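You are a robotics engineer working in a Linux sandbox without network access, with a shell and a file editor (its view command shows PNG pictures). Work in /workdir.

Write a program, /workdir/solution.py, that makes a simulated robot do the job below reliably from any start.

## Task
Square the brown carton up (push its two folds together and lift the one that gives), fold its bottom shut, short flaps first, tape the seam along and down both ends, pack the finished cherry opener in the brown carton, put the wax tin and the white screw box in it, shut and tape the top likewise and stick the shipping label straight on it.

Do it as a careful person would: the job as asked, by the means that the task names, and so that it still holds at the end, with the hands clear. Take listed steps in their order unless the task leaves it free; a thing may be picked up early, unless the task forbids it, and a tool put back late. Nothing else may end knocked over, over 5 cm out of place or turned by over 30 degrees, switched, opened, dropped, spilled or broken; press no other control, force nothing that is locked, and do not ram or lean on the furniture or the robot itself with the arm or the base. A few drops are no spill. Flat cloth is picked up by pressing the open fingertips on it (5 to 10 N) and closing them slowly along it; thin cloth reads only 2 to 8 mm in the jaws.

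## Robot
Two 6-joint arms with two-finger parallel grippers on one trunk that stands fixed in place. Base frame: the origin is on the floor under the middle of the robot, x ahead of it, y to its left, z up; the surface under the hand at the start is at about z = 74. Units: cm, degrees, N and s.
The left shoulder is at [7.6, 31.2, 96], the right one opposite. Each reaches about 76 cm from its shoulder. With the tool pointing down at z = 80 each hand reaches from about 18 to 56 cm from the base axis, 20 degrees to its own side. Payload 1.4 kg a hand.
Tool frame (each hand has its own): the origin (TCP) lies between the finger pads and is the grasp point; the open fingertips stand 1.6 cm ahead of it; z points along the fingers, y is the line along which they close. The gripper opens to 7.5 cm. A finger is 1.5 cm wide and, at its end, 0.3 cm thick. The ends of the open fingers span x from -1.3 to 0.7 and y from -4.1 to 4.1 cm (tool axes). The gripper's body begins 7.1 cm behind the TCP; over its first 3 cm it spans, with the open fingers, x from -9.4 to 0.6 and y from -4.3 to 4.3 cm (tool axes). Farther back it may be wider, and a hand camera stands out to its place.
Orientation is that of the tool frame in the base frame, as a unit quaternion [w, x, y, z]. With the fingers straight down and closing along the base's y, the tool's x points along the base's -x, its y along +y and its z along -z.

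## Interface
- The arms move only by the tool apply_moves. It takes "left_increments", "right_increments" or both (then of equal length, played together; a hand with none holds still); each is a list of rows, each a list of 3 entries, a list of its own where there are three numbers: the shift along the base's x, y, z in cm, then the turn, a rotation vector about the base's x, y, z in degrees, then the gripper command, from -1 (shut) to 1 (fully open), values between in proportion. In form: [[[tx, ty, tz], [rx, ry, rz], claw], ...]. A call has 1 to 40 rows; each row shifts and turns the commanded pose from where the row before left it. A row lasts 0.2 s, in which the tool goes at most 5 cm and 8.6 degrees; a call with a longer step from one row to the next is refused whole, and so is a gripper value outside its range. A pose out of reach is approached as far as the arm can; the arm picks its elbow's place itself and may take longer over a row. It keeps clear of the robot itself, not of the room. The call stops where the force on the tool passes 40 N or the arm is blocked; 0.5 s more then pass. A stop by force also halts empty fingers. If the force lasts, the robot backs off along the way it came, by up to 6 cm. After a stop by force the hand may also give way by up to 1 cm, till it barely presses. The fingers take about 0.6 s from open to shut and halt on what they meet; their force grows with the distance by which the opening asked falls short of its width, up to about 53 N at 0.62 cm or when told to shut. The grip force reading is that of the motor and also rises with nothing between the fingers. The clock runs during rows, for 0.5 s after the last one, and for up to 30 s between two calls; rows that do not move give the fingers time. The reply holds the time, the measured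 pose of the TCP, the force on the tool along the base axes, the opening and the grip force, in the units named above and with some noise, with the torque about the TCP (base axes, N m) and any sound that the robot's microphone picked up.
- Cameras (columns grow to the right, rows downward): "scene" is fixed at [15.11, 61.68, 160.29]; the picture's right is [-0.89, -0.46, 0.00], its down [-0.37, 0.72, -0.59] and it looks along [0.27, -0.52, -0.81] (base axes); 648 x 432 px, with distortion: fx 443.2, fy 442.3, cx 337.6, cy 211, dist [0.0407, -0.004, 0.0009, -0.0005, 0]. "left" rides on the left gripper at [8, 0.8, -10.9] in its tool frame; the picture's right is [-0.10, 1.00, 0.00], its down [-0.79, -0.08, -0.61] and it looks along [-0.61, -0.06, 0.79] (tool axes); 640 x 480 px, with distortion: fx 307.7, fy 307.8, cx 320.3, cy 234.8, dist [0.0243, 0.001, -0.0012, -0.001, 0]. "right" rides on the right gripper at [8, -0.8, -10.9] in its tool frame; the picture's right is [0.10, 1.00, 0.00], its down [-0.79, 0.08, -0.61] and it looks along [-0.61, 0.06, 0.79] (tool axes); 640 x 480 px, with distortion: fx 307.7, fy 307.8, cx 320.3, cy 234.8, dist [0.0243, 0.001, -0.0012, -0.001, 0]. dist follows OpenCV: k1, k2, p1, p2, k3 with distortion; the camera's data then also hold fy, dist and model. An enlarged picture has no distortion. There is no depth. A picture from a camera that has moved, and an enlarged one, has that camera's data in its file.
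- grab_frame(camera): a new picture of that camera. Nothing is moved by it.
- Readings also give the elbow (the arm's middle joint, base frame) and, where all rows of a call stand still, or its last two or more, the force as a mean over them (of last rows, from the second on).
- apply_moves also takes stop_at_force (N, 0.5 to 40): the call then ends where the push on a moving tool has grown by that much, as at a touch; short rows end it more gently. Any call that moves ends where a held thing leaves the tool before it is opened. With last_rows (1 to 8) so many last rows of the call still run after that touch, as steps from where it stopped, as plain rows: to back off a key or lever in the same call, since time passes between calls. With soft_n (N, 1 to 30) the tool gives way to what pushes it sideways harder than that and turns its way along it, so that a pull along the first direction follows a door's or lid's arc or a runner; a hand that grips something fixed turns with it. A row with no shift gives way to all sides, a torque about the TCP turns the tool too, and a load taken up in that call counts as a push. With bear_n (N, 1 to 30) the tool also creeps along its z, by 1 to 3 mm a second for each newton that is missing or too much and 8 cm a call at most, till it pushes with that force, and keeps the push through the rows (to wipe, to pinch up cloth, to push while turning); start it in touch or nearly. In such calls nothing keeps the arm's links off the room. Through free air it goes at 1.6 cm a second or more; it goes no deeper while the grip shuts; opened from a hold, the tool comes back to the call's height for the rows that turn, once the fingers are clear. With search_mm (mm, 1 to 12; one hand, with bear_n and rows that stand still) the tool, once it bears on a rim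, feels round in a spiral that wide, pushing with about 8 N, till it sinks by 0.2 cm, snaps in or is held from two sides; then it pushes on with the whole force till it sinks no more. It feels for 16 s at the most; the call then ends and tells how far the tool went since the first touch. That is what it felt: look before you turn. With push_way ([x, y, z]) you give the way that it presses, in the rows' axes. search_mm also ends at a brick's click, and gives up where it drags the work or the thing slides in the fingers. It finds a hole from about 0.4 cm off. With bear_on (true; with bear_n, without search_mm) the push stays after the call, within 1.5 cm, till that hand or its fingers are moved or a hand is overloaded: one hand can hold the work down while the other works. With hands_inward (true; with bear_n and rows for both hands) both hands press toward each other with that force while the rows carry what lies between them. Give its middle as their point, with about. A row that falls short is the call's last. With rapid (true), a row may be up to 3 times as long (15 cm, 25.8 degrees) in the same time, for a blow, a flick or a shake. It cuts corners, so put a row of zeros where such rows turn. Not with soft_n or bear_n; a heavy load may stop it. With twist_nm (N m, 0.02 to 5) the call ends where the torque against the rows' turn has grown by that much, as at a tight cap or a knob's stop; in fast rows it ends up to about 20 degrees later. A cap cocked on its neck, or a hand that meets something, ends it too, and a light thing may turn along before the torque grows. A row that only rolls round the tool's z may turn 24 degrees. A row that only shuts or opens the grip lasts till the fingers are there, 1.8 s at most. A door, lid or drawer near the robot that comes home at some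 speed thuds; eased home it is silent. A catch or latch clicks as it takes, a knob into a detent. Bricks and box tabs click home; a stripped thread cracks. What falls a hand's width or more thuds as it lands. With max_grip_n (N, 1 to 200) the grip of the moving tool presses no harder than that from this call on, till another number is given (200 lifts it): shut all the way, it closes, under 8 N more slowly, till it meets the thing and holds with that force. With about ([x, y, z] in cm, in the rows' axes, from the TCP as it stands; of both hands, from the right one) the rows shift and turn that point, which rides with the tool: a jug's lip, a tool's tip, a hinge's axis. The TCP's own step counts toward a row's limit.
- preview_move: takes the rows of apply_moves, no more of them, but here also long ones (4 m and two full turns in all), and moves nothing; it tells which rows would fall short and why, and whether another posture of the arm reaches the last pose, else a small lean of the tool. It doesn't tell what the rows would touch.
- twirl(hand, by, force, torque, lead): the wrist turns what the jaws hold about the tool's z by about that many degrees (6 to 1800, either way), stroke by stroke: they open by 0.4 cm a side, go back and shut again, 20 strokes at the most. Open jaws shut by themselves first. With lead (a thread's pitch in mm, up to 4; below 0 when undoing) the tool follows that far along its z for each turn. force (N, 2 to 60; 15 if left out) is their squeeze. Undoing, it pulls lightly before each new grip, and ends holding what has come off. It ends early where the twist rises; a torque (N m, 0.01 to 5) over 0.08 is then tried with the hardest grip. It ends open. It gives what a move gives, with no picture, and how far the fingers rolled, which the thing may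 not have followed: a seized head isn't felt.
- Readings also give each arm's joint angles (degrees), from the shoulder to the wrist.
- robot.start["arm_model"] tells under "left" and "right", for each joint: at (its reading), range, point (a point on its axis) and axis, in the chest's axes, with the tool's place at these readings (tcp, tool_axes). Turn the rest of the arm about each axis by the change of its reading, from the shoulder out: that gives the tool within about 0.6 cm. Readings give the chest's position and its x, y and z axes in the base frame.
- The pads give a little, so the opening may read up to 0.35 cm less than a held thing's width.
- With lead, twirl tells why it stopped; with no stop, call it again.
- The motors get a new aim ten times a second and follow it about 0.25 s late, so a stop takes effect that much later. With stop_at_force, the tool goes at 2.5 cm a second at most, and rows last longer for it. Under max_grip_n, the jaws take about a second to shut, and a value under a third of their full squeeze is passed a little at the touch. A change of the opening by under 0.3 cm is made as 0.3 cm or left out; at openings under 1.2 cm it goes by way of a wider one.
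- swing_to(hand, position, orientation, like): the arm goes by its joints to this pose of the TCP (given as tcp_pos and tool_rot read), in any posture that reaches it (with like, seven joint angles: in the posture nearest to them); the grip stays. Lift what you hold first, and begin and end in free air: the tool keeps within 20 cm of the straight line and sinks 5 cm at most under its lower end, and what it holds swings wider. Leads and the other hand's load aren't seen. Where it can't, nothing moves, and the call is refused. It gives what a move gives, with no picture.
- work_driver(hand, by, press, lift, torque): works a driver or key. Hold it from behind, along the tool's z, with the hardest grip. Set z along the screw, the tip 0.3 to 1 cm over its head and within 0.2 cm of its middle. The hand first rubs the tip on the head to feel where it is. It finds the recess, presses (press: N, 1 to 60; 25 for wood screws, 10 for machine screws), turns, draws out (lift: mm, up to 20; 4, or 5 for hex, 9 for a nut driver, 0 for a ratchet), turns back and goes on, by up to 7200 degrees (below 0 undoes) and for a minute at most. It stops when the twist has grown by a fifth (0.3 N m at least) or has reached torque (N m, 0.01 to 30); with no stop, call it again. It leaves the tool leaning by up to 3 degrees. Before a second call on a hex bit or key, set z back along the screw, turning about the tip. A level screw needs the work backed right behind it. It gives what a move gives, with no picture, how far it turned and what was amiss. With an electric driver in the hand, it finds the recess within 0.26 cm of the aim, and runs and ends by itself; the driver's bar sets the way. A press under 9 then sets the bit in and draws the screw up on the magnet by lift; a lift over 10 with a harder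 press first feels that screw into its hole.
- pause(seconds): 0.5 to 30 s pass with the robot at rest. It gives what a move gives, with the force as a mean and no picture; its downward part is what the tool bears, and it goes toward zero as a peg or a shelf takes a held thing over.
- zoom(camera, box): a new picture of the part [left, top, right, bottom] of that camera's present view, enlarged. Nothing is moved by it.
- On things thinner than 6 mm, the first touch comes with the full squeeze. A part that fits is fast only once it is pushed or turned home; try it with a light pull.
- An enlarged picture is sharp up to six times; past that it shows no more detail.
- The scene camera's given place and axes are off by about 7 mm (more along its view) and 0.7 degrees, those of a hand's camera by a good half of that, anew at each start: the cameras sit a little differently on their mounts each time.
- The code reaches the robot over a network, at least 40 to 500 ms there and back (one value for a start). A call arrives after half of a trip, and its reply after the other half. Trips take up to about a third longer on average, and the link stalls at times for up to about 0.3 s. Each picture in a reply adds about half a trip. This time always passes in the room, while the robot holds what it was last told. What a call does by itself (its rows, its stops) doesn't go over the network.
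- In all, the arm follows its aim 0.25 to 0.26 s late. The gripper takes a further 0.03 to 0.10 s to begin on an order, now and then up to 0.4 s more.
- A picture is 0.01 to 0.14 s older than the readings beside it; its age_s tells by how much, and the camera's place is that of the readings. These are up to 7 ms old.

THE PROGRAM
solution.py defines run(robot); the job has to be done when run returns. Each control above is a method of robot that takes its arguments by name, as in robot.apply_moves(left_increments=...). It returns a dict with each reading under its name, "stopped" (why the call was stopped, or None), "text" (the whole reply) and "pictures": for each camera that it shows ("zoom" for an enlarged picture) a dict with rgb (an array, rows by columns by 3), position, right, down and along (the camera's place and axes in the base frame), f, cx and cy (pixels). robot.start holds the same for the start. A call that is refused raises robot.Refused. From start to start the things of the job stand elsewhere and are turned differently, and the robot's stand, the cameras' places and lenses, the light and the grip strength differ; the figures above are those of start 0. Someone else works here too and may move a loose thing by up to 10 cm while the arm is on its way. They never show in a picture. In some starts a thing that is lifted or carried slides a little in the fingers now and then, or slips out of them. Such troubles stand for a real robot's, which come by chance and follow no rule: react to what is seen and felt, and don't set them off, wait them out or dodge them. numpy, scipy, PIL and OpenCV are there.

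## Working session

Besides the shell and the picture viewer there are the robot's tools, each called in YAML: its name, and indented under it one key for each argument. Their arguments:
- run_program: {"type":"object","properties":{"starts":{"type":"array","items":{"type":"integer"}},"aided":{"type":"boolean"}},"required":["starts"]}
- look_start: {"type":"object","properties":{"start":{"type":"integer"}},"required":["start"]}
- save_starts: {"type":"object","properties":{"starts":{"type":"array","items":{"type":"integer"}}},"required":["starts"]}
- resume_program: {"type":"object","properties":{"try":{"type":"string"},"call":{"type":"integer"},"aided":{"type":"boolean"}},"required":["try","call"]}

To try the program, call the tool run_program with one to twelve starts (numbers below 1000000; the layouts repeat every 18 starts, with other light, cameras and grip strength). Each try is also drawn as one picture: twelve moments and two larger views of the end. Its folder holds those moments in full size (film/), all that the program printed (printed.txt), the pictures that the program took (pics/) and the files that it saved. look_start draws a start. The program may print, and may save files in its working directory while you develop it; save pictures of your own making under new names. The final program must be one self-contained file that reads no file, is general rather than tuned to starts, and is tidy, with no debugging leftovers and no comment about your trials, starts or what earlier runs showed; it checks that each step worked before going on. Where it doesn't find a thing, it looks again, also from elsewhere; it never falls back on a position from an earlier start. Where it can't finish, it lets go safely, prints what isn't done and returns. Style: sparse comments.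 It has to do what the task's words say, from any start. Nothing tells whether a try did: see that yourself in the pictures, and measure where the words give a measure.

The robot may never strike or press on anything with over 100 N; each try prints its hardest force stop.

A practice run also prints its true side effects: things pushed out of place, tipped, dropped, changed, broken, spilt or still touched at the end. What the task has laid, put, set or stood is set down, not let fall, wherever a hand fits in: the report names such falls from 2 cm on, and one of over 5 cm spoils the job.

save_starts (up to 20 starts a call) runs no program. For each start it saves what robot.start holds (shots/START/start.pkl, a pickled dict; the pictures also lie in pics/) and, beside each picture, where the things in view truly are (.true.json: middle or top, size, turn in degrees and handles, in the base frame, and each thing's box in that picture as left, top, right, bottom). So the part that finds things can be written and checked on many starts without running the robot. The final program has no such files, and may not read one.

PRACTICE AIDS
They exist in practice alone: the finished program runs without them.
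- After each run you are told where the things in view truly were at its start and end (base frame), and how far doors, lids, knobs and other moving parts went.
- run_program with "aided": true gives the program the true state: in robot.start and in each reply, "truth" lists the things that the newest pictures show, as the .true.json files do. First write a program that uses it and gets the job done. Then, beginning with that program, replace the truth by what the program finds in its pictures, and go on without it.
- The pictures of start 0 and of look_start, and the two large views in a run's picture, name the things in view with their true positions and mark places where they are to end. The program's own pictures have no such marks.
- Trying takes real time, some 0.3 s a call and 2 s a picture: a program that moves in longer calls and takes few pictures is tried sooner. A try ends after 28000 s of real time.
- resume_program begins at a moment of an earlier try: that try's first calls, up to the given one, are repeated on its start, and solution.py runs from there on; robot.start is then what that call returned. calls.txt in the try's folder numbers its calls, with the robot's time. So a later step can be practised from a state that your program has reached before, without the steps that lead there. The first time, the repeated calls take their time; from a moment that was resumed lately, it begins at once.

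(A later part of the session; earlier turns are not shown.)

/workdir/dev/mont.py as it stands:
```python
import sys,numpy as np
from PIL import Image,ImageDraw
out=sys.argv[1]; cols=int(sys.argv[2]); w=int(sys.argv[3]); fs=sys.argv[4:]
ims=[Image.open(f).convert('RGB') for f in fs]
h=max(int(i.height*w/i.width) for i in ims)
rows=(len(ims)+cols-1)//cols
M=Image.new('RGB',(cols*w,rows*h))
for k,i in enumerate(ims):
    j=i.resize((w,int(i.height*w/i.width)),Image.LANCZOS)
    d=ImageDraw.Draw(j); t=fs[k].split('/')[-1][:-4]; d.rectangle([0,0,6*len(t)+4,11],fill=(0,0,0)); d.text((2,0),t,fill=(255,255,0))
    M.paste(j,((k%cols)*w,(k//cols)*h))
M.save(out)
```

```bash
cd /workdir; cat dev/kin.py dev/mot.py dev/dbg.py dev/com.py dev/mk.py dev/last.sh
```

```text
import numpy as np
from scipy.spatial.transform import Rotation as Rot

SIDE = {"left": 1.0, "right": -1.0}
R_HOME = np.array([[0.0, 0, 1], [0, 1, 0], [-1, 0, 0]])
DOWN = np.diag([-1.0, 1, -1])
Q_LO = np.array([-148.0, -88, 2, -88, -88, -118])
Q_HI = np.array([148.0, 118, 175, 88, 88, 118])
EX, EY, EZ = np.eye(3)


def vec(*a):
    return np.array(a, float)


def unit(v):
    return np.asarray(v, float) / np.linalg.norm(v)


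def rot(axis, deg):
    return Rot.from_rotvec(unit(axis) * np.radians(deg)).as_matrix()


def rx(a):
    c, s = np.cos(np.radians(a)), np.sin(np.radians(a))
    return np.array([[1, 0, 0], [0, c, -s], [0, s, c]])


def ry(a):
    c, s = np.cos(np.radians(a)), np.sin(np.radians(a))
    return np.array([[c, 0, s], [0, 1, 0], [-s, 0, c]])


def rz(a):
    c, s = np.cos(np.radians(a)), np.sin(np.radians(a))
    return np.array([[c, -s, 0], [s, c, 0], [0, 0, 1]])


def rotvec(R):
    return np.degrees(Rot.from_matrix(R).as_rotvec())


def turn(v):
    return Rot.from_rotvec(np.radians(v)).as_matrix()


def axes(z, x=None, y=None):
    z = unit(z)
    if x is None:
        x = np.cross(y, z)
    x = unit(x - z * np.dot(x, z))
    return np.column_stack([x, np.cross(z, x), z])


def chain(hand, q):
    """Points on the six joint axes, the axes, and the tool's pose."""
    R1 = rz(q[0])
    R2 = R1 @ ry(q[1])
    R3 = R2 @ ry(q[2] - 90)
    R4 = R3 @ ry(q[3])
    R5 = R4 @ rz(q[4])
    R = R5 @ rx(q[5]) @ R_HOME
    p1 = vec(6, 30 * SIDE[hand], 96)
    p2 = p1 + 2 * R1[:, 0]
    p3 = p2 + 26.4 * R2[:, 2]
    p4 = p3 + R3 @ vec(24.5, 0, 6)
    p5 = p4 + 7.4 * R4[:, 0]
    tcp = p5 + R @ vec(4.4, 0, 16.63)
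    ax = np.array([EZ, R1[:, 1], R1[:, 1], R1[:, 1], R4[:, 2], R5[:, 0]])
    return np.array([p1, p2, p3, p4, p5, p5]), ax, tcp, R


def solve_arm(hand, p, R):
    """Joint angles for a tool pose and their margin to the limits (below 0: out of reach)."""
    w = p - R @ vec(4.4, 0, 16.63) - vec(6, 30 * SIDE[hand], 96)
    q1 = np.degrees(np.arctan2(w[1], w[0]))
    M = rz(-q1) @ R @ R_HOME.T
    q5 = np.degrees(np.arcsin(np.clip(M[1, 0], -1, 1)))
    pitch = np.degrees(np.arctan2(-M[2, 0], M[0, 0]))
    q6 = np.degrees(np.arctan2(-M[1, 2], M[1, 1]))
    r = np.hypot(w[0], w[1]) - 2 - 7.4 * np.cos(np.radians(pitch))
    h = w[2] + 7.4 * np.sin(np.radians(pitch))
    a, b, d = 26.4, np.hypot(24.5, 6), np.hypot(r, h)
    inner = np.degrees(np.arccos(np.clip((a * a + b * b - d * d) / (2 * a * b), -1, 1)))
    lift = np.degrees(np.arccos(np.clip((a * a + d * d - b * b) / (2 * a * d), -1, 1)))
    q2 = np.degrees(np.arctan2(r, h)) - lift
    q3 = 180 - inner + np.degrees(np.arctan2(6, 24.5))
    q = vec(q1, q2, q3, pitch - q2 - q3 + 90, q5, q6)
    return q, min((q - Q_LO).min(), (Q_HI - q).min(), (a + b - d) * 6)


JOINT_GIVE = np.degrees(1 / vec(80, 80, 80, 10, 10, 10))


def loaded(hand, p, R, force, at, torque=(0, 0, 0)):
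    """The pose to command so that the soft arm stands at p, R while it pushes at a point."""
    q, _ = solve_arm(hand, p, R)
    points, ax, p0, R0 = chain(hand, q)
    effort = np.cross(ax, (at - points) / 100) @ force + ax @ np.asarray(torque, float)
    _, _, p1, R1 = chain(hand, q + effort * JOINT_GIVE)
    return p + p1 - p0, R1 @ R0.T @ R
import re


def quat(q):
    return Rot.from_quat([q[1], q[2], q[3], q[0]]).as_matrix()


class Arm:
    def __init__(self, name, reply):
        self.name = name
        self.read(reply)
        self.cp, self.cR, self.claw = self.p.copy(), self.R.copy(), 1.0

    def read(self, reply):
        n = self.name
        self.p = np.array(reply[n + "_tcp_pos"], float)
        self.R = quat(reply[n + "_tool_rot"])
        self.force = np.array(reply.get(n + "_mean force", reply[n + "_force"]), float)
        self.torque = np.array(reply[n + "_torque"], float)
        self.opening = reply[n + "_opening"]
        self.q = solve_arm(n, self.p, self.R)[0]


class Bot:
    def __init__(self, robot):
        self.robot = robot
        self.calls = 0
        first = robot.start
        if 'left_tcp_pos' not in first:
            first = robot.pause(seconds=0.5); self.calls += 1
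        self.last = first
        self.L, self.R = Arm("left", first), Arm("right", first)
        self.arms = {"left": self.L, "right": self.R}

    def take(self, reply):
        self.last = reply
        self.calls += 1
        for a in self.arms.values():
            a.read(reply)

    def move(self, left=None, right=None, step=3.0, spin=7.0, **opts):
        """Follow lists of (position, orientation[, claw]) with one hand or both in step."""
        paths = {n: p for n, p in (("left", left), ("right", right)) if p}
        now = {n: (self.arms[n].cp, self.arms[n].cR, self.arms[n].claw) for n in paths}
        poses = {n: [now[n]] for n in paths}
        for k in range(max(map(len, paths.values()))):
            goal, count = {}, 1
            for n, path in paths.items():
                w = path[min(k, len(path) - 1)]
                goal[n] = (np.asarray(w[0], float), w[1], w[2] if len(w) > 2 else now[n][2])
                count = max(count, np.linalg.norm(goal[n][0] - now[n][0]) / step,
                            np.linalg.norm(rotvec(goal[n][1] @ now[n][1].T)) / spin)
            count = int(np.ceil(count - 1e-6))
            for n in paths:
                (p0, R0, _), (p1, R1, c) = now[n], goal[n]
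                v = rotvec(R1 @ R0.T)
                poses[n] += [(p0 + (p1 - p0) * i / count, turn(v * i / count) @ R0, c) for i in range(1, count + 1)]
            now = goal
        return self.play(poses, **opts)

    def glide(self, left=None, right=None, step=4.0, spin=8.0):
        """Like move, but straight in joint space, which never leaves the reach."""
        paths = {}
        count = max(len(left or ()), len(right or ()))
        for n, path in (("left", left), ("right", right)):
            if path:
                a = self.arms[n]
                q0, claw, paths[n] = solve_arm(n, a.cp, a.cR)[0], a.claw, []
                for k in range(count):
                    w = path[min(k, len(path) - 1)]
                    q1, claw = solve_arm(n, w[0], w[1])[0], w[2] if len(w) > 2 else claw
                    paths[n].append((q0, np.clip(q1, Q_LO, Q_HI), claw))
                    q0 = paths[n][-1][1]
        out = {n: [] for n in paths}
        for k in range(count):
            parts = int(np.ceil(max(np.linalg.norm(p[k][1] - p[k][0]) for p in paths.values()) / 13)) or 1
            for n, p in paths.items():
                q0, q1, claw = p[k]
                out[n] += [chain(n, q0 + (q1 - q0) * i / parts)[2:] + (claw,) for i in range(1, parts + 1)]
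        return self.move(step=step, spin=spin, **out)

    def play(self, poses, **opts):
        total = len(next(iter(poses.values()))) - 1
        for s in range(0, total, 40):
            e = min(s + 40, total)
            rows = {n + "_increments": [[(b[0] - a[0]).tolist(), rotvec(b[1] @ a[1].T).tolist(), float(b[2])]
                                        for a, b in zip(P[s:e], P[s + 1:e + 1])] for n, P in poses.items()}
            reply = self.robot.apply_moves(**rows, **opts)
            self.take(reply)
            short = dict(re.findall(r"(left|right) hand out of reach.*?row (\d+)", reply["text"]))
            if short:
                e = s + max(map(int, short.values()))
            for n, P in poses.items():
                a = self.arms[n]
                a.cp, a.cR, a.claw = P[e]
                if reply["stopped"] or n in short or "bear_n" in opts or "soft_n" in opts:
                    a.cp, a.cR = a.p.copy(), a.R.copy()
            self.log(reply, poses)
            if reply["stopped"] or short:
                return reply["stopped"] or "out of reach"
        return None

    def log(self, reply, poses):
        pass

import time, json, pickle, os
from PIL import Image
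np.set_printoptions(precision=1,suppress=True,linewidth=200)
KNOWN=('t','stopped','text','truth','pictures','chest position','chest axes')
def TR(b): return {t['name'].replace('brown carton ','').replace('brown ',''):t for t in b.last.get('truth',[])}
def cstate(b):
    T=TR(b); s=''
    if 'carton' in T: c=T['carton']; s+=f"C{c['centre']} y{c['yaw']} t{c['tilt']} "
    for n in ['left wall','left bottom flap','right bottom flap','front bottom flap','back bottom flap','left top flap','right top flap','front top flap','back top flap']:
        if n in T: s+=''.join(w[0] for w in n.split()[:2])+f"={T[n]['now']:.0f} "
    return s
LOG=[]
def _log(self,reply,poses):
    s=f"#{self.calls+BASE} t{reply['t']:.0f} "
    for n in poses:
        a=self.arms[n]
        s+=f"{n[0].upper()}{a.p} e{a.p-a.cp} r{np.linalg.norm(rotvec(a.R@a.cR.T)):.1f} F{a.force.round(0)} o{a.opening} "
    ex={k:v for k,v in reply.items() if k not in KNOWN and not k.startswith(('left_','right_')) and 'joints allow' not in k and 'stops so far' not in k}
    print(' '.join(s.split()).replace('[ ','['),reply['stopped'] or '',ex or '',flush=True)
    LOG.append((self.calls+BASE,{n:(a.cp,a.cR,a.claw) for n,a in self.arms.items()},{k:v for k,v in reply.items() if k!='pictures'}))
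    pickle.dump(LOG,open('log.pkl','wb'))
Bot.log=_log
BASE=0
def shot(b,name,cam='scene',at=None,r=30):
    if at is None:
        rep=b.robot.grab_frame(camera=cam); p=rep['pictures'][cam]
    else:
        if cam=='scene':
            if not hasattr(b,'scam'): b.scam=b.robot.start['pictures'].get('scene')
            if b.scam is None: b.scam=b.robot.grab_frame(camera=cam)['pictures'][cam]; b.calls+=1
            c=b.scam
        else:
            c=b.robot.grab_frame(camera=cam)['pictures'][cam]; b.calls+=1
        H,W=c['rgb'].shape[:2]
        d=np.array(at)-c['position']; z=d@c['along']
        u,v,s=c['cx']+c['f']*(d@c['right'])/z,c['cy']+c['f']*(d@c['down'])/z,c['f']/z*r
        rep=b.robot.zoom(camera=cam,box=[int(max(0,u-s)),int(max(0,v-s*H/W)),int(min(W,u+s)),int(min(H,v+s*H/W))]); p=rep['pictures']['zoom']
    b.calls+=1
    if 'truth' in rep: b.last=dict(b.last,truth=rep['truth'])
    print('    ->',b.calls+BASE,name,cstate(b))
    nm=f"s{b.calls+BASE:03d}_{name}"
    Image.fromarray(p['rgb']).save(nm+'.png')
    pickle.dump(dict({k:v for k,v in p.items() if k!='rgb'},truth=rep.get('truth'),cam=cam,arms={n:(a.p,a.R,a.opening) for n,a in b.arms.items()}),open(nm+'.pkl','wb'))
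    return p
RESUME=None
def boot(robot):
    global BASE
    b=Bot(robot)
    if RESUME:
        BASE=RESUME[0]
        for n,(p,R,c) in RESUME[1].items():
            a=b.arms[n]; a.cp,a.cR,a.claw=np.array(p),np.array(R),c
    return b
import atexit
def _quiet(): print(' '*2500)
atexit.register(_quiet)
TIP=vec(-0.3,0,1.6)
def tip(p,R,c=None):
    return (np.array(p)-R@TIP,R) if c is None else (np.array(p)-R@TIP,R,c)
def track(b,left=None,right=None,gain=1.0,zfree=(),**kw):
    w={}
    for n,t in (('left',left),('right',right)):
        if t is None: continue
        a=b.arms[n]
        dp=(a.cp-a.p)*gain; dr=rotvec(a.cR@a.R.T)*gain
        p=t[0]+dp; R=turn(dr)@t[1]
        w[n]=[(p,R)+tuple(t[2:])]
    return b.move(**w,**kw)
def peek(b):
    rep=b.robot.grab_frame(camera='scene'); b.calls+=1
    b.last=dict(b.last,truth=rep['truth']); print('    ->',cstate(b))
def push(hand,P,R,F,c=None):
    p,R1=loaded(hand,np.array(P)-R@TIP,R,np.array(F,float),np.array(P))
    return (p,R1) if c is None else (p,R1,c)
def tp(a): return a.p+a.R@TIP
def gun(b):
    T=TR(b); g=T.get('blue tape gun'); print('     ',[v for k,v in g.items() if k not in('box','name','size')] if g else None,[ (n,t) for n,t in T.items() if 'tape' in n and 'gun' not in n])
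def view_pose(hand,eye,target,off=15,rolls=range(-180,180,10)):
    best=None; d=unit(np.array(target,float)-eye)
    for r in rolls:
        R=rot(d,r)@axes(d,x=vec(-0.01,0,-1))@ry(off)
        p=np.array(eye)-R@vec(8,0.8*SIDE[hand],-10.9); m=solve_arm(hand,p,R)[1]-abs(r)*0.05
        if (p+R@TIP)[2]>77 and (best is None or m>best[0]): best=(m,p,R)
    print('view margin',best[0])
    return best[1:]
def loaded2(hand,p,R,loads,torque=(0,0,0)):
    F=sum(np.array(f,float) for f,_ in loads); M=sum(np.cross((np.array(a)-p)/100,f) for f,a in loads)+np.array(torque)
    return loaded(hand,p,R,F,p,M)
BE=0
RG=axes(vec(np.sin(np.radians(BE)),0,-np.cos(np.radians(BE))),x=EX); PG=vec(-19,3.45,-0.6)
GV=lambda t: rx(-t)@np.column_stack([-EZ,-EY,-EX])
def hold(P,t,F=(0,0,0),Y=np.eye(3)):
    P=np.array(P,float); G=Y@GV(t)
    return loaded2('right',P+G@PG,G@RG,[(vec(0,0,4.0),P+G@vec(-12,4.5,-0.3)),(F,P)])
def roller(b):
    G=b.R.R@RG.T; P=b.R.p-G@PG
    print('      roller',P,'tilt',round(np.degrees(np.arctan2(-G[1,0],-G[2,0])),1),'axis',G[:,2].round(2).tolist(),'M',b.R.torque.round(2).tolist()); return P
def side_pose(hand,C,Y,psi,gap,F,al=35,c=1,ψs=None):
    s=SIDE[hand]
    R=Y@ry(psi)@axes(vec(np.sin(np.radians(al)),-s*np.cos(np.radians(al)),0),y=-s*EZ)
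    return push(hand,np.array(C)+Y@vec(0,s*(15.5+gap),0),R,Y@vec(0,-s*F,0.7 if F else 0),c)
def both(b,seq,**kw):
    return b.move(left=[side_pose('left',*s) for s in seq],right=[side_pose('right',*s) for s in seq],**kw)
def lean(hand,psi,side,sg):
    s=SIDE[hand]; a=np.radians(side)
    return ry(psi)@axes(vec(np.cos(a),-s*np.sin(a),0),y=sg*s*EZ)
def sc(a): return np.sin(np.radians(a)),np.cos(np.radians(a))
def chk(**p):
    print('   margins',{n:np.array([solve_arm(n,w[0],w[1])[1] for w in P]).round(0).tolist() for n,P in p.items()}); return p
def felt(a,at):
    qc=solve_arm(a.name,a.cp,a.cR)[0]; pts,ax,_,_=chain(a.name,a.q)
    w=1/vec(0.5,0.8,0.8,0.08,0.08,0.08)
    J=np.cross(ax,(at-pts)/100)
    return np.linalg.lstsq(J*w[:,None],(qc-a.q)/JOINT_GIVE*w,rcond=None)[0]
"""mk.py exp.py [run call] : builds solution.py for an experiment (optionally for a resume)"""
import sys,pickle,glob
src=''.join(open(f'/workdir/dev/{f}').read() for f in ['kin.py','mot.py','dbg.py'])
files=[a for a in sys.argv[1:] if a.endswith('.py')]; rest=[a for a in sys.argv[1:] if not a.endswith('.py')]
if rest:
    run=glob.glob(f'/workdir/runs/{int(rest[0]):03d}_*')[0]; call=int(rest[1])
    L=pickle.load(open(glob.glob(run+'/**/log.pkl',recursive=True)[0],'rb'))
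    e=[x for x in L if x[0]<=call][-1]
    src+='\nRESUME='+repr((call,{n:(p.tolist(),R.tolist(),c) for n,(p,R,c) in e[1].items()}))+'\n'
for f in files: src+=open('/workdir/dev/'+f).read()
open('/workdir/solution.py','w').write(src)
#!/bin/bash
# last.sh [cols width pattern]
cd /workdir; R=$(ls -d runs/* | tail -1); cut -c1-260 $R/printed.txt | tail -${N:-70}; F=$(ls $R/${3:-s[0-9]*}.png 2>/dev/null); [ -n "$F" ] && python3 dev/mont.py dev/m.png ${1:-3} ${2:-520} $F; date
```

```bash
cd /workdir; for i in 2 3 4 5 6 7 8; do echo "--- exp$i"; cat dev/exp$i.py; done; cat dev/rect.py dev/scan1.py
```

```text
--- exp2
def run(robot):
    b=boot(robot)
    T=TR(b); C=np.array(T['carton']['centre']);C[2]=74; Y=rz(T['carton']['yaw']+90)
    W=lambda u,v,z: C+Y@vec(u,v,z)
    RL=lambda a: Y@rx(-a)@DOWN
    RR=lambda a: Y@rx(a)@DOWN
    def det():
        T=TR(b); print('      fold',T['back wall']['pivot'],T['back wall']['now'],'tipR',tp(b.R).round(2).tolist(),'tipL',tp(b.L).round(2).tolist())
    l0=35;r0=28
    b.move(left=[tip(W(-8,17.5,22),RL(l0),-1),tip(W(0,17,15),RL(l0)),tip(W(0,16.5,3),RL(l0))],right=[tip(W(0,-33,15),RR(r0),-1),tip(W(0,-32.7,3),RR(r0))])
    b.move(left=[push('left',W(0,16.5,0),RL(l0),[0,0,-5])],right=[push('right',W(0,-32.7,0),RR(r0),[0,0,-5])],step=0.6)
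    zl,zr=tp(b.L)[2]-74,tp(b.R)[2]-74; print(zl,zr)
    b.move(left=[tip(W(0,16,zl),RL(l0))],right=[tip(W(0,-32.5,zr+0.8),RR(r0))],step=0.6)
    for i in range(2): track(b,right=tip(W(0,-32.2,zr+0.8),RR(r0)))
    dz=b.R.cp[2]-b.R.p[2]
    for F,z in [(3,0),(8,0),(12,1),(15,1),(18,1),(21,1),(24,1),(27,1),(30,1),(33,1)]:
        b.move(left=[push('left',W(0,15.3-F*.04,zl),RL(l0),Y@vec(0,-F,-1))],right=[push('right',W(0,-31.7+F*.04,zr+0.8+dz+z),RR(r0),Y@vec(0,F,0))],step=0.5)
        peek(b);det()
        if TR(b)['left wall']['now']>10: break
    shot(b,'all','scene',W(0,-10,8),35)
--- exp3
def run(robot):
    b=boot(robot)
    C=vec(39.5,12.2,74); Y=np.eye(3)
    W=lambda u,v,z: C+Y@vec(u,v,z)
    RL=lambda a: Y@rx(-a)@DOWN
    RR=lambda a: Y@rx(a)@DOWN
    def st(a):
        s,c=np.sin(np.radians(a)),np.cos(np.radians(a))
        sh=-12*min(1,(1-c))
        d=unit(vec(0,30+16.4*c,-16.4*s))
        F=np.interp(a,[10,20,35,60],[18,13,9,7])
        return (push('left',W(0,15.2+sh,0.15),RL(np.interp(a,[30,110],[35,60])),Y@vec(0,-F*d[1],-1)),
                push('right',W(0,sh-15.1-16.4*c,0.6+16.4*s),RR(np.interp(a,[20,120],[28,20])),Y@d*F))
    prev=5
    for a in [12,20,30,45,60,75,90,100,110,120,130,120,110,100,90,80,70]:
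        P=[st(x) for x in np.linspace(prev,a,5)[1:]]; prev=a
        b.move(left=[p[0] for p in P],right=[p[1] for p in P],step=0.8)
        peek(b); print('     fold',TR(b)['back wall']['pivot'],tp(b.R),tp(b.L))
        if TR(b)["left wall"]["now"]<3: return
        if a==130: shot(b,'all','scene',W(0,-10,8),35)
    b.move(right=[(b.R.cp+vec(0,-3,4),b.R.cR)])
    shot(b,'all','scene',W(0,-10,8),35)
    robot.pause(seconds=10); b.calls+=1
    peek(b)
--- exp4
def gun(b):
    T=TR(b); g=T.get('blue tape gun'); print('     ',{k:v for k,v in g.items() if k not in('box','name','size')} if g else None,[ (n,t) for n,t in T.items() if 'tape' in n and 'gun' not in n])
def run(robot):
    b=boot(robot)
    T=TR(b); g=T['blue tape gun']; gun(b)
    G=rz(g['yaw']); O=np.array(g['centre'])+G@vec(14.1,-5.1,0)
    h=O+G@vec(-22.5,3.45,0)
    R=G@DOWN
    b.move(right=[(h+vec(0,0,8),R,0.3),(h+vec(0,0,-0.6),R)])
    track(b,right=(h+vec(0,0,-0.6),R))
    b.move(right=[(b.R.cp,b.R.cR,-1)])
    G2=rz(-60); h2=vec(34,-10,78.1)
    b.move(right=[(h+vec(0,0,6),R)],step=1)
    b.move(right=[(h2+vec(0,-10,6),R),(h2+vec(0,0,5),G2@DOWN)])
    b.move(right=[(h2+vec(0,0,-0.6),G2@DOWN)],step=1)
    b.move(right=[(b.R.cp,b.R.cR,0.3),(h2+vec(0,0,10),b.R.cR)])
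    O=h2-G2@vec(-22.5,3.45,0); G=G2
    be=25
    Rg=axes(vec(np.sin(np.radians(be)),0,-np.cos(np.radians(be))),x=EX); pg=vec(-19,3.45,-0.6)
    print(solve_arm('right',O+G@pg,G@Rg))
    b.move(right=[(h2+vec(0,0,12),rz(30)@DOWN),(O+G@pg+vec(0,0,8),G@Rg)])
    shot(b,'put','scene',h2,25); gun(b)
    b.move(right=[(O+G@pg,G@Rg)],step=1.5)
    track(b,right=(O+G@pg,G@Rg))
    b.move(right=[(b.R.cp,b.R.cR,-1)])
    shot(b,'grip','scene',h2,25); gun(b)
    shot(b,'grip','right'); gun(b)
    b.move(right=[(O+G@pg+vec(0,0,8),G@Rg)],step=1)
    shot(b,'lift','scene',h2,25); gun(b)
    GV=lambda t: rx(-t)@np.column_stack([-EZ,-EY,-EX])
    hold=lambda P,t:(P+GV(t)@pg,GV(t)@Rg)
    b.move(right=[(vec(34,-10,92),rz(-80)@Rg),(vec(40,-12,105),ry(-40)@rz(-80)@Rg),hold(vec(42,-20,84),0)])
    shot(b,'hang','scene',vec(45,-20,90),30); gun(b)
    shot(b,'hang','right'); gun(b)
--- exp5
def run(robot):
    b=boot(robot)
    b.move(left=[view_pose('left',vec(34,24,92),vec(44,-18,78))],right=[hold((44,-25,80),20)]); roller(b)
    for x,y,t,F,z in [(41,-24,45,14,76.5),(52,-24,40,14,76.5),(41,-24,-20,14,76.5),(41,-35,20,14,75.3)]:
        b.move(right=[hold((x,y,80),t)])
        b.move(right=[hold((x,y,z),t,(0,0,-F))],step=0.7); roller(b)
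        b.take(robot.pause(seconds=1.5))
        b.move(right=[hold((x,y+4,z),t,(0,0,-F))],step=0.5); roller(b)
        b.move(right=[hold((x,y+5,79),t)],step=0.7); roller(b)
        shot(b,'up','left',vec(x,y+3,77),9); gun(b)
--- exp6
def run(robot):
    b=boot(robot); peek(b)
    T=TR(b); C=np.array(T['carton']['centre']);C[2]=74+8.6; Y=rz(T['carton']['yaw']+90); C=C+Y@vec(0,-0.5,0)
    b.move(left=[(b.L.cp+vec(0,3,10),b.L.cR)],right=[(b.R.cp+vec(0,-5,0),b.R.cR)])
    p0=28
    both(b,[(C+vec(0,0,8),Y,p0+20,5,0),(C,Y,p0,3,0)])
    both(b,[(C,Y,p0,0,0),(C,Y,p0,0,7)],step=0.8)
    shot(b,'a','scene',C,35)
    D=vec(38,0,74+14.4); I=np.eye(3)
    both(b,[(C+vec(0,0,6),Y,p0+15,0,7),((C+D)/2+vec(0,0,7),I,p0+45,0,7)],step=1.5,spin=5)
    shot(b,'a','scene',C,35)
    both(b,[(D+vec(0,0,3.5),I,p0+70,0,7),(D+vec(0,0,2),I,p0+90,0,7)],step=1.5,spin=5)
    shot(b,'a','scene',C,35)
    both(b,[(D+vec(0,0,-0.2),I,p0+90,0,7)],step=0.5)
    both(b,[(D,I,p0+90,0,0),(D,I,p0+90,3,0)],step=0.8)
    shot(b,'a','scene',C,35)
--- exp7
def run(robot):
    b=boot(robot)
    C=vec(38.45,0.2,94.6)
    H=('left','right')
    def sf(h,a,rho=6.0):
        s,c=sc(a); return push(h,C+vec(0,SIDE[h]*(15-rho*s+0.5*c),-0.4+rho*c+0.5*s),lean(h,85,np.interp(a,[0,60,100,135,180],[50,40,30,15,-3]),1),2*vec(0,-SIDE[h]*c,-s))
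    for top,hold_ in [(150,0),(150,10),(165,0),(180,0)]:
        b.move(**chk(**{h:[sf(h,a) for a in np.linspace(70,top,7)] for h in H}),step=1.5)
        if hold_: b.take(robot.pause(seconds=hold_))
        shot(b,'s','scene',C,28)
        b.move(**{h:[sf(h,a) for a in np.linspace(top,60,7)] for h in H},step=1.5)
        peek(b)
    b.take(robot.pause(seconds=20)); peek(b)
--- exp8
def run(robot):
    b=boot(robot)
    C=vec(39.3,-0.8,94.6)
    H=('left','right')
    ori=lambda h,a: lean(h,np.interp(a,[0,90],[65 if SIDE[h]>0 else 85,88]),np.interp(a,[30,90],[42,45]),1)
    AS=[0,10,20,30,45,60,75,90]
    XS=[-0.5,0.7,1.9,3.0,4.5,5.6,6.2,6.3]; ZS=[6.8,6.8,6.6,6.2,5.2,3.9,2.2,0.4]
    FX=[2,4,6.5,8,8,7,4,0]; FZ=[0,0.5,2,4,5,5,5,7]
    f=lambda a,T: np.interp(a,AS,T)
    def lf(h,ax,az,v,fx,fz):
        k=SIDE[h]; return push(h,C+vec(-k*(8.2-f(ax,XS)),v,f(az,ZS)),ori(h,az),vec(k*fx,0,-fz))
    def ang(h):
        return np.interp(SIDE[h]*(tp(b.arms[h])-C)[0]+8.2,XS,AS)
    def rep():
        print('   a ',round(ang('left')),round(ang('right')),tp(b.L)-C,tp(b.R)-C,'felt',felt(b.L,tp(b.L)),felt(b.R,tp(b.R))); peek(b)
    0 and b.move(**{h:[tip(C+vec(0,SIDE[h]*8,10.5),lean(h,75,50,1),-1),tip(C+vec(-10.3*SIDE[h],0,9.7),lean(h,70,45,1)),tip(C+vec(-10.3*SIDE[h],0,6.8),ori(h,0))] for h in H})
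    for h,o,vend in (('left','right',3),):
        other=(lambda fx: lf(o,fx*1.7,0,0,fx,0)) if h=='right' else (lambda fx: lf(o,90,90,-4,fx,14))
        m=0; extra=0
        for i in range(10):
            a=m+13; fx=f(a,FX)+extra
            b.move(**{h:[lf(h,a,m+6,0,fx,f(m+6,FZ))],o:[other(fx)]},step=1.2); rep()
            m=ang(h); extra=np.clip(extra+0.15*(a-m-3),-1,3)
            if m>48: break
        A=np.linspace(min(m,65),90,5)[1:]
        b.move(**{h:[lf(h,a,a,np.interp(a,[55,85],[0,vend]),f(a,FX),f(a,FZ)) for a in A],o:[other(f(a,FX)) for a in A]},step=0.8); rep()
        shot(b,'l','scene',C,28)
    RL=lean('left',90,45,1)
    b.move(left=[push('left',C+vec(-1.9*(1-f),3,0.6),RL,(1,0,-6),-1+f*1.2) for f in np.linspace(0,1,6)])
    b.move(left=[push('left',C+vec(0,3,0.4),RL,(0,0,-15))],step=0.6)
    shot(b,'l','scene',C,28)
    b.move(right=[tip(C+vec(2,-5,1),lean('right',85,45,1)),tip(C+vec(2,-14,6),lean('right',75,45,1))],step=1)
    shot(b,'l','scene',C,28)
    shot(b,'l','left')
import sys,pickle,glob,cv2; sys.path.insert(0,'/workdir/dev')
from kin import *
from PIL import Image
def rect(f,ctr,yaw,z,hx,hy,s=25):
    c=pickle.load(open(f[:-4]+'.pkl','rb')); im=np.array(Image.open(f))
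    X,Y=np.meshgrid(np.arange(-hx,hx,1/s),np.arange(hy,-hy,-1/s))
    P=np.stack([X,Y,0*X],-1)@rz(yaw).T+[ctr[0],ctr[1],74+z]
    d=P-c['position']; w=d@c['along']
    o=cv2.remap(im,(c['cx']+c['f']*(d@c['right'])/w).astype('f4'),(c['cy']+c['f']*(d@c['down'])/w).astype('f4'),cv2.INTER_CUBIC)
    o=(255*(o/255)**0.7).astype('u1'); g=o.copy()
    for x in range(-hx,hx,2): cv2.line(g,((x+hx)*s,0),((x+hx)*s,9999),(255,255,0),1); cv2.putText(o,str(x),((x+hx)*s,10),0,.4,(255,255,255))
    for y in range(-hy,hy,2): cv2.line(g,(0,(hy-y)*s),(9999,(hy-y)*s),(255,255,0),1); cv2.putText(o,str(y),(0,(hy-y)*s),0,.4,(255,255,255))
    return (o*.8+g*.2).astype('u1')
import sys; sys.path.insert(0,'dev')
from kin import *
np.set_printoptions(precision=0,suppress=True,linewidth=200)
GV=lambda t: rx(-t)@np.column_stack([-EZ,-EY,-EX])
for hand in ('right','left'):
 for sg,gx in ((1,-19),(-1,-20)):
  res=[]
  for be in (-30,0,25,45):
    RG=axes(vec(np.sin(np.radians(be)),0,-np.cos(np.radians(be))),x=sg*EX); PG=vec(gx,3.45,-0.6)
    for yaw in range(-180,180,15):
      for xc in (34,40,46):
        for yc in (-10,0,10):
          Y=rz(yaw); m=[]; ymin=99
          for H in (94.6,87):
            for v,z,t in ((-16.6,-6,5),(16.6,-6,45),(-16.6,1.5,15),(16.6,1.5,30)):
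              G=Y@GV(t); P=vec(xc,yc,H)+Y@vec(0,v,z); R=G@RG; p=P+G@PG
              m.append(solve_arm(hand,p,R)[1]); ymin=min(ymin,(p-R@vec(4.4,0,16.63))[1])
              if m[-1]<-15: break
            if m[-1]<-15: break
          res.append((min(m),be,yaw,xc,yc,ymin))
  res.sort(reverse=True); print(hand,sg); seen=set()
  for r in res:
    if r[1:3] not in seen and r[0]>-5: seen.add(r[1:3]); print('  ',np.array(r),end='')
  print()
```

View /workdir/start0/pics/000_scene.png

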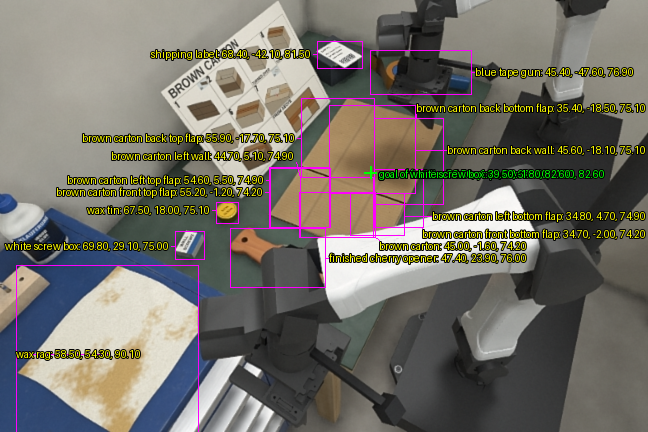

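```bash
cd /workdir; cat shots/9/pics/000_scene.true.json | python3 -c "
import json,sys
d=json.load(sys.stdin)
for t in (d if isinstance(d,list) else d.get('things',d)): print(t)
"; ls runs/027_start9 runs/029_start9; cat runs/027_start9/printed.txt | cut -c1-250 | head -50
```

```text
{'name': 'brown carton', 'centre': [39.5, 12.2, 74.2], 'size': [30.0, 12.1, 0.4], 'yaw': -90.0, 'tilt': 0, 'foot_top_z': [74.0, 74.3]}
{'name': 'finished cherry opener', 'centre': [39.0, 39.0, 76.0], 'size': [28.0, 14.6, 4.1], 'yaw': 180.0, 'tilt': 0, 'foot_top_z': [74.0, 78.1], 'handles': [[35.5, 39.0, 77.2]], 'box': [208, 201, 271, 313]}
{'name': 'brown carton inside', 'top': [34.0, 12.2, 82.6], 'size': [28.8, 15.3], 'yaw': -90.0}
{'name': 'wax tin', 'centre': [60.0, 28.4, 75.1], 'size': [5.0, 5.0, 2.2], 'yaw': 12.0, 'tilt': 0, 'foot_top_z': [74.0, 76.2], 'box': [254, 159, 274, 180]}
{'name': 'white screw box', 'centre': [68.7, 40.5, 75.0], 'size': [5.5, 4.0, 2.0], 'yaw': -148.0, 'tilt': 0, 'foot_top_z': [74.0, 76.0], 'box': [200, 136, 226, 161]}
{'name': 'shipping label', 'centre': [64.5, -29.0, 81.5], 'size': [7.6, 11.4, 0.0], 'yaw': -90.0, 'tilt': 0, 'foot_top_z': [81.4, 81.6], 'box': [462, 79, 504, 123]}
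{'name': 'brown carton back bottom flap', 'centre': [29.2, -4.2, 75.1], 'handles': [[25.9, -9.1, 75.1]], 'moves': 'turns', 'axis': [0.0, -1.0, 0.0], 'pivot': [33.4, -4.2, 75.1], 'now': 0.0, 'shut_open': [90.0, 0.0], 'box': [355, 231, 483, 287]}
{'name': 'brown carton back wall', 'centre': [39.5, -4.2, 75.1], 'moves': 'turns', 'axis': [-1.0, 0.0, 0.0], 'pivot': [39.5, -19.2, 74.9], 'now': 178.0, 'shut_open': [90.0, 0.0], 'box': [343, 199, 474, 255]}
{'name': 'brown carton front bottom flap', 'centre': [29.2, 12.2, 74.2], 'handles': [[25.9, 17.1, 74.2]], 'moves': 'turns', 'axis': [0.0, 1.0, 0.0], 'pivot': [33.4, 12.2, 74.2], 'now': 0.0, 'shut_open': [90.0, 0.0], 'box': [294, 255, 416, 302]}
{'name': 'brown carton back top flap', 'centre': [49.8, -4.2, 75.1], 'handles': [[53.1, -4.2, 75.1]], 'moves': 'turns', 'axis': [0.0, 1.0, 0.0], 'pivot': [45.6, -4.2, 75.1], 'now': 0.0, 'shut_open': [90.0, 0.0], 'box': [338, 161, 429, 208]}
{'name': 'brown carton left bottom flap', 'centre': [29.6, 19.0, 74.9], 'handles': [[26.3, 16.4, 74.9]], 'moves': 'turns', 'axis': [0.0, -1.0, 0.03], 'pivot': [33.8, 19.0, 74.9], 'now': 0.0, 'shut_open': [90.0, 0.0], 'box': [288, 252, 360, 300]}
{'name': 'wax rag', 'centre': [53.5, 69.3, 90.1], 'corners': [[63.6, 79.9, 90.1], [42.7, 79.8, 90.1], [42.8, 59.1, 90.1], [63.7, 59.1, 90.1]], 'top_z': 90.3, 'own_corners': [[42.7, 79.8, 90.1], [42.8, 59.1, 90.1], [63.7, 59.1, 90.1], [63.6, 79.9, 90.1]], 'lies_open': 1.0, 'box': [27, 152, 129, 254]}
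{'name': 'brown carton left wall', 'centre': [39.5, 19.0, 74.9], 'moves': 'turns', 'axis': [-1.0, 0.0, 0.0], 'pivot': [39.5, 10.8, 75.0], 'now': 2.0, 'shut_open': [90.0, 0.0], 'box': [278, 209, 353, 267]}
{'name': 'brown carton front top flap', 'centre': [49.8, 12.2, 74.2], 'handles': [[53.1, 12.2, 74.2]], 'moves': 'turns', 'axis': [0.0, -1.0, 0.0], 'pivot': [45.6, 12.2, 74.2], 'now': 0.0, 'shut_open': [90.0, 0.0], 'box': [274, 180, 344, 209]}
{'name': 'blue tape gun', 'centre': [40.4, -32.6, 76.9], 'size': [30.7, 12.5, 5.8], 'yaw': 10.0, 'tilt': 0, 'foot_top_z': [74.0, 79.8], 'handles': [[31.5, -35.9, 76.9]], 'box': [489, 128, 551, 245]}
{'name': 'brown carton left top flap', 'centre': [49.4, 19.0, 74.9], 'handles': [[52.7, 19.0, 74.9]], 'moves': 'turns', 'axis': [0.0, 1.0, -0.03], 'pivot': [45.2, 19.0, 74.9], 'now': 0.0, 'shut_open': [90.0, 0.0], 'box': [274, 180, 343, 223]}
runs/027_start9:
calls.txt
film
film.png
log.pkl
pics
printed.txt
s125_l.pkl
s125_l.png
s150_l.pkl
s150_l.png
solution.py

runs/029_start9:
calls.txt
film
film.png
log.pkl
pics
printed.txt
s135_l.pkl
s135_l.png
s138_l.pkl
s138_l.png
s140_l.pkl
s140_l.png
s141_l.pkl
s141_l.png
solution.py
#95 t178 L[27.8 1.4 102.2] e[-0. -0. -0.1] r0.8 F[2. -1. 2.] o0.0 R[48.7 -0.6 102.6] e[0.1 0.5 0.2] r0.9 F[-7. -3. -3.] o0.0  
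#96 t180 L[29.7 1.6 102.5] e[-1.1 -0. -0.6] r2.9 F[-4. -1. -0.] o0.0 R[46.8 -0.8 102.1] e[1.7 0.1 0. ] r3.1 F[-3. -2. -3.] o0.0  
   a 0 F 3
      ang 3 2 felt [ 2.3 -0.1 -0.1] [-1.6 -0.1  0.3]
    -> C[29.8, 0.3, 88.4] y-90.0 t90 lw=88 lb=93 rb=97 fb=5 bb=6 lt=1 ft=1 bt=1 
#98 t182 L[30.6 1.6 102.5] e[-2.2 -0.1 -0.8] r5.2 F[-5. 1. -0.] o0.0 R[45.9 -0.9 102.1] e[3.1 0.2 0.7] r6.8 F[10. 2. 4.] o0.0  
   a 13.964480070141386 F 4.0
      ang 10 10 felt [ 4.8 -1.3 -1.2] [-3.4 -0.  -0.7]
    -> C[30.0, 0.3, 88.4] y-91.0 t90 lw=89 lb=93 rb=97 fb=10 bb=13 ft=1 bt=1 
#100 t184 L[30.7 1.5 102.5] e[-2.4 -0.2 -1. ] r6.3 F[-5. 1. -0.] o0.0 R[45.3 -1. 101.8] e[4. 0.3 1.3] r9.3 F[6. -1. 1.] o0.0  
   a 22.24766071951829 F 4.929204837655774
      ang 10 16 felt [ 5.6 -1.1 -1.3] [-4.5  0.1 -1.6]
    -> C[30.0, 0.3, 88.4] y-91.0 t90 lw=89 lb=93 rb=97 fb=10 bb=16 ft=1 bt=1 
#102 t186 L[30.8 1.5 102.5] e[-2.9 -0.2 -1.3] r8.0 F[-8. 2. -1.] o0.0 R[44.5 -1. 101.6] e[4.8 0.6 1.9] r12.1 F[7. -0. 7.] o0.0  
   a 27.936652204800854 F 6.506956966335133
      ang 12 23 felt [ 6.8 -1.1 -1. ] [-5.9 -0.1 -2.5]
    -> C[29.9, 0.2, 88.4] y-91.0 t90 lw=89 lb=93 rb=97 fb=12 bb=21 ft=1 bt=0 
#104 t187 L[30.8 1.5 102.5] e[-3.1 -0.3 -1.5] r8.6 F[-7. 2. -0.] o0.0 R[44.2 -1. 101.5] e[5.8 0.9 2.8] r15.6 F[9. -0. 6.] o0.0  
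   a 35.22009669362144 F 7.686095844129986
      ang 12 26 felt [ 7.1 -1.2 -0.9] [-7.  -0.  -4.4]
    -> C[29.9, 0.2, 88.4] y-91.0 t90 lw=89 lb=93 rb=97 fb=12 bb=23 ft=1 bt=0 
#106 t189 L[31. 1.6 102.4] e[-3.7 -0.4 -2. ] r10.1 F[-6. -0. 1.] o0.0 R[43.5 -0.9 101.1] e[6.7 1.4 3.4] r18.6 F[10. -0. 9.] o0.0  
   a 38.01606853287675 F 9.987102884316158
      ang 14 33 felt [ 7.9 -0.7 -0.4] [-8.   0.1 -5.5]
    -> C[29.9, 0.3, 88.4] y-91.0 t90 lw=89 lb=93 rb=97 fb=14 bb=32 ft=1 bt=-0 
#108 t191 L[31.1 1.6 102.5] e[-3.6 -0.3 -2. ] r9.9 F[-6. -1. 0.] o0.0 R[41.5 -1.1 99.5] e[5.8 1.7 3. ] r16.6 F[6. 0. 7.] o0.0  
   a 45.36768129730674 F 11.149199693208661
      ang 14 57 felt [ 7.9 -0.8 -0.5] [-6.9 -0.5 -5.3]
    -> C[30.2, 0.3, 88.4] y-91.0 t90 lw=89 lb=93 rb=97 fb=13 bb=63 ft=1 bt=2 
#110 t193 L[30.8 1.3 102.5] e[-1.5 -0.3 -0.5] r4.3 F[-3. -0. 3.] o0.0 R[41.2 -2.7 98.1] e[3.7 2.9 3.4] r13.5 F[7. 6. 7.] o0.0  
   a 69.23539158132569 F 8.182272122203925
      ang 11 69 felt [ 3.6 -0.2 -0.5] [-3.6 -3.5 -4.2]
    -> C[30.5, 0.0, 88.4] y-93.0 t90 lw=88 lb=93 rb=97 fb=7 bb=77 ft=1 bt=2 
#112 t195 L[30.5 1.1 102.5] e[-1. -0.4 -0.1] r2.8 F[-1. 0. 1.] o0.0 R[40.9 -4.1 96.8] e[2.9 3.2 3.3] r12.1 F[4. 3. 5.] o0.0  
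   a 80.53985795835608 F 8.356155527946326
      ang 9 81 felt [ 2.5 -0.1 -0.5] [-2.3 -4.3 -3.8]
    -> C[30.5, -0.8, 88.4] y-95.0 t90 lw=88 lb=93 rb=97 fb=5 bb=88 ft=1 
#114 t197 L[30.3 1.2 102.3] e[-0.5 -0.3 0.1] r1.5 F[-2. 1. 0.] o0.0 R[40.9 -4.5 96.5] e[2.1 3.5 3.9] r11.9 F[1. 5. 8.] o0.0  
   a 90 F 8.183779952412527
      ang 8 83 felt [ 1.4 -0.2 -0.5] [-0.5 -4.  -5.7]
    -> C[30.6, -0.8, 88.4] y-95.0 t90 lw=88 lb=93 rb=97 fb=3 bb=90 ft=1 
#116 t199 L[30.4 1.2 102.3] e[-0.4 -0.3 0.1] r1.5 F[-1. 1. -1.] o0.0 R[40.8 -4.5 96.5] e[2.4 3.8 4.5] r13.7 F[2. 6. 10.] o0.0  
   a 90 F 9.813463659821801
      ang 8 84 felt [ 1.5 -0.3 -0.5] [-0.6 -4.1 -7.2]
    -> C[30.6, -0.8, 88.4] y-95.0 t90 lw=88 lb=93 rb=97 fb=3 bb=90 ft=1 
#118 t200 L[30.4 1.2 102.3] e[-0.4 -0.3 0.1] r1.5 F[-2. 0. -1.] o0.0 R[40.8 -4.5 96.5] e[2.8 4.2 5. ] r15.2 F[0. 4. 10.] o0.0  
   a 90 F 11.372926292413881
      ang 8 84 felt [ 1.4 -0.3 -0.5] [-0.6 -4.2 -8.6]
    -> C[30.6, -0.8, 88.4] y-95.0 t90 lw=88 lb=93 rb=97 fb=3 bb=90 ft=1 
#120 t202 L[30.4 1.2 102.3] e[-0.4 -0.3 0.1] r1.5 F[-2. 1. -0.] o0.0 R[40.8 -4.5 96.4] e[3.1 4.5 5.4] r16.8 F[2. 4. 12.] o0.0  
```

View /workdir/runs/029_start9/film.png

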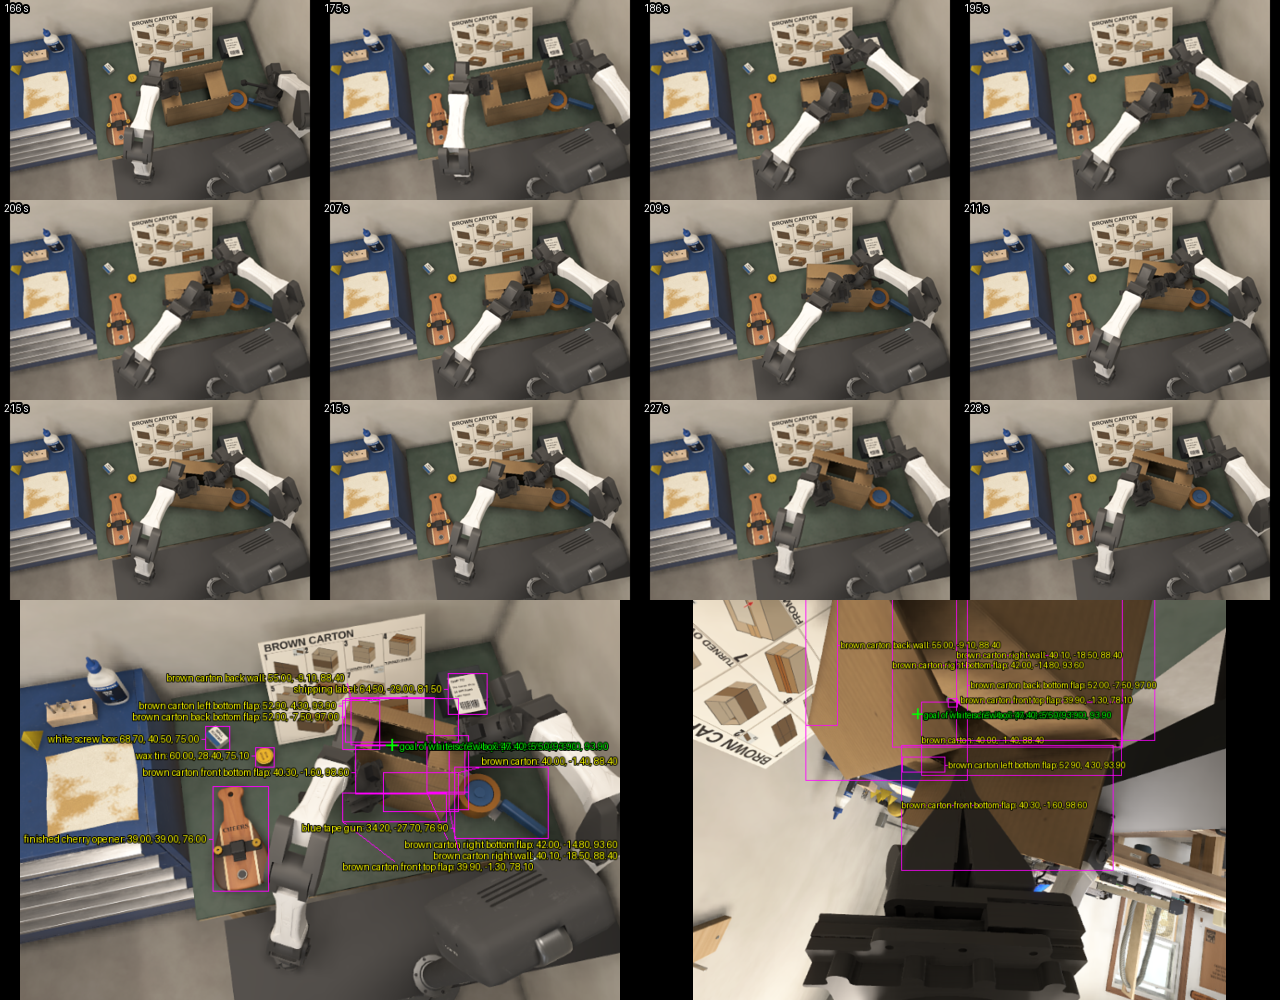

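View /workdir/runs/027_start9/s125_l.png

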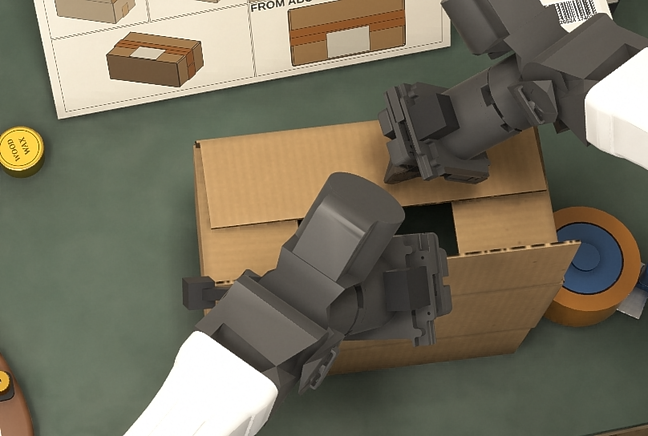

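```bash
cd /workdir; ls runs; ls runs/016*/ runs/017*/ runs/018*/ runs/015*; ls pics | head -30
```

```text
002_start1
003_start1
003_start13
005_start13
006_start15
007_start9
008_start9
009_start9
010_start9
011_start9
012_start9
013_start9
014_start17
015_start17
016_start17
017_start17
018_start17
019_start9
020_start9
021_start9
022_start9
023_start9
024_start9
025_start9
026_start9
027_start9
028_start9
029_start9
runs/015_start17:
calls.txt
film
film.png
log.pkl
pics
printed.txt
s005_lift.pkl
s005_lift.png
s009_put.pkl
s009_put.png
s013_grip.pkl
s013_grip.png
s014_grip.pkl
s014_grip.png
s016_lift.pkl
s016_lift.png
s018_hang.pkl
s018_hang.png
solution.py

runs/016_start17/:
calls.txt
film
film.png
log.pkl
pics
printed.txt
s009_put.pkl
s009_put.png
s013_grip.pkl
s013_grip.png
s014_grip.pkl
s014_grip.png
s016_lift.pkl
s016_lift.png
s018_hang.pkl
s018_hang.png
s019_hang.pkl
s019_hang.png
solution.py

runs/017_start17/:
calls.txt
film
film.png
log.pkl
pics
printed.txt
s022_a.pkl
s022_a.png
s025_press.pkl
s025_press.png
s033_roll.pkl
s033_roll.png
s036_up.pkl
s036_up.png
s039_up.pkl
s039_up.png
s041_top.pkl
s041_top.png
solution.py

runs/018_start17/:
calls.txt
film
film.png
log.pkl
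pics
printed.txt
s027_up.pkl
s027_up.png
s034_up.pkl
s034_up.png
s041_up.pkl
s041_up.png
s048_up.pkl
s048_up.png
solution.py
```

```bash
cd /workdir; python3 dev/mont.py dev/m.png 3 560 runs/016_start17/s009_put.png runs/016_start17/s018_hang.png runs/016_start17/s019_hang.png runs/017_start17/s025_press.png runs/017_start17/s036_up.png runs/018_start17/s027_up.png
```

```text
(no output)
```

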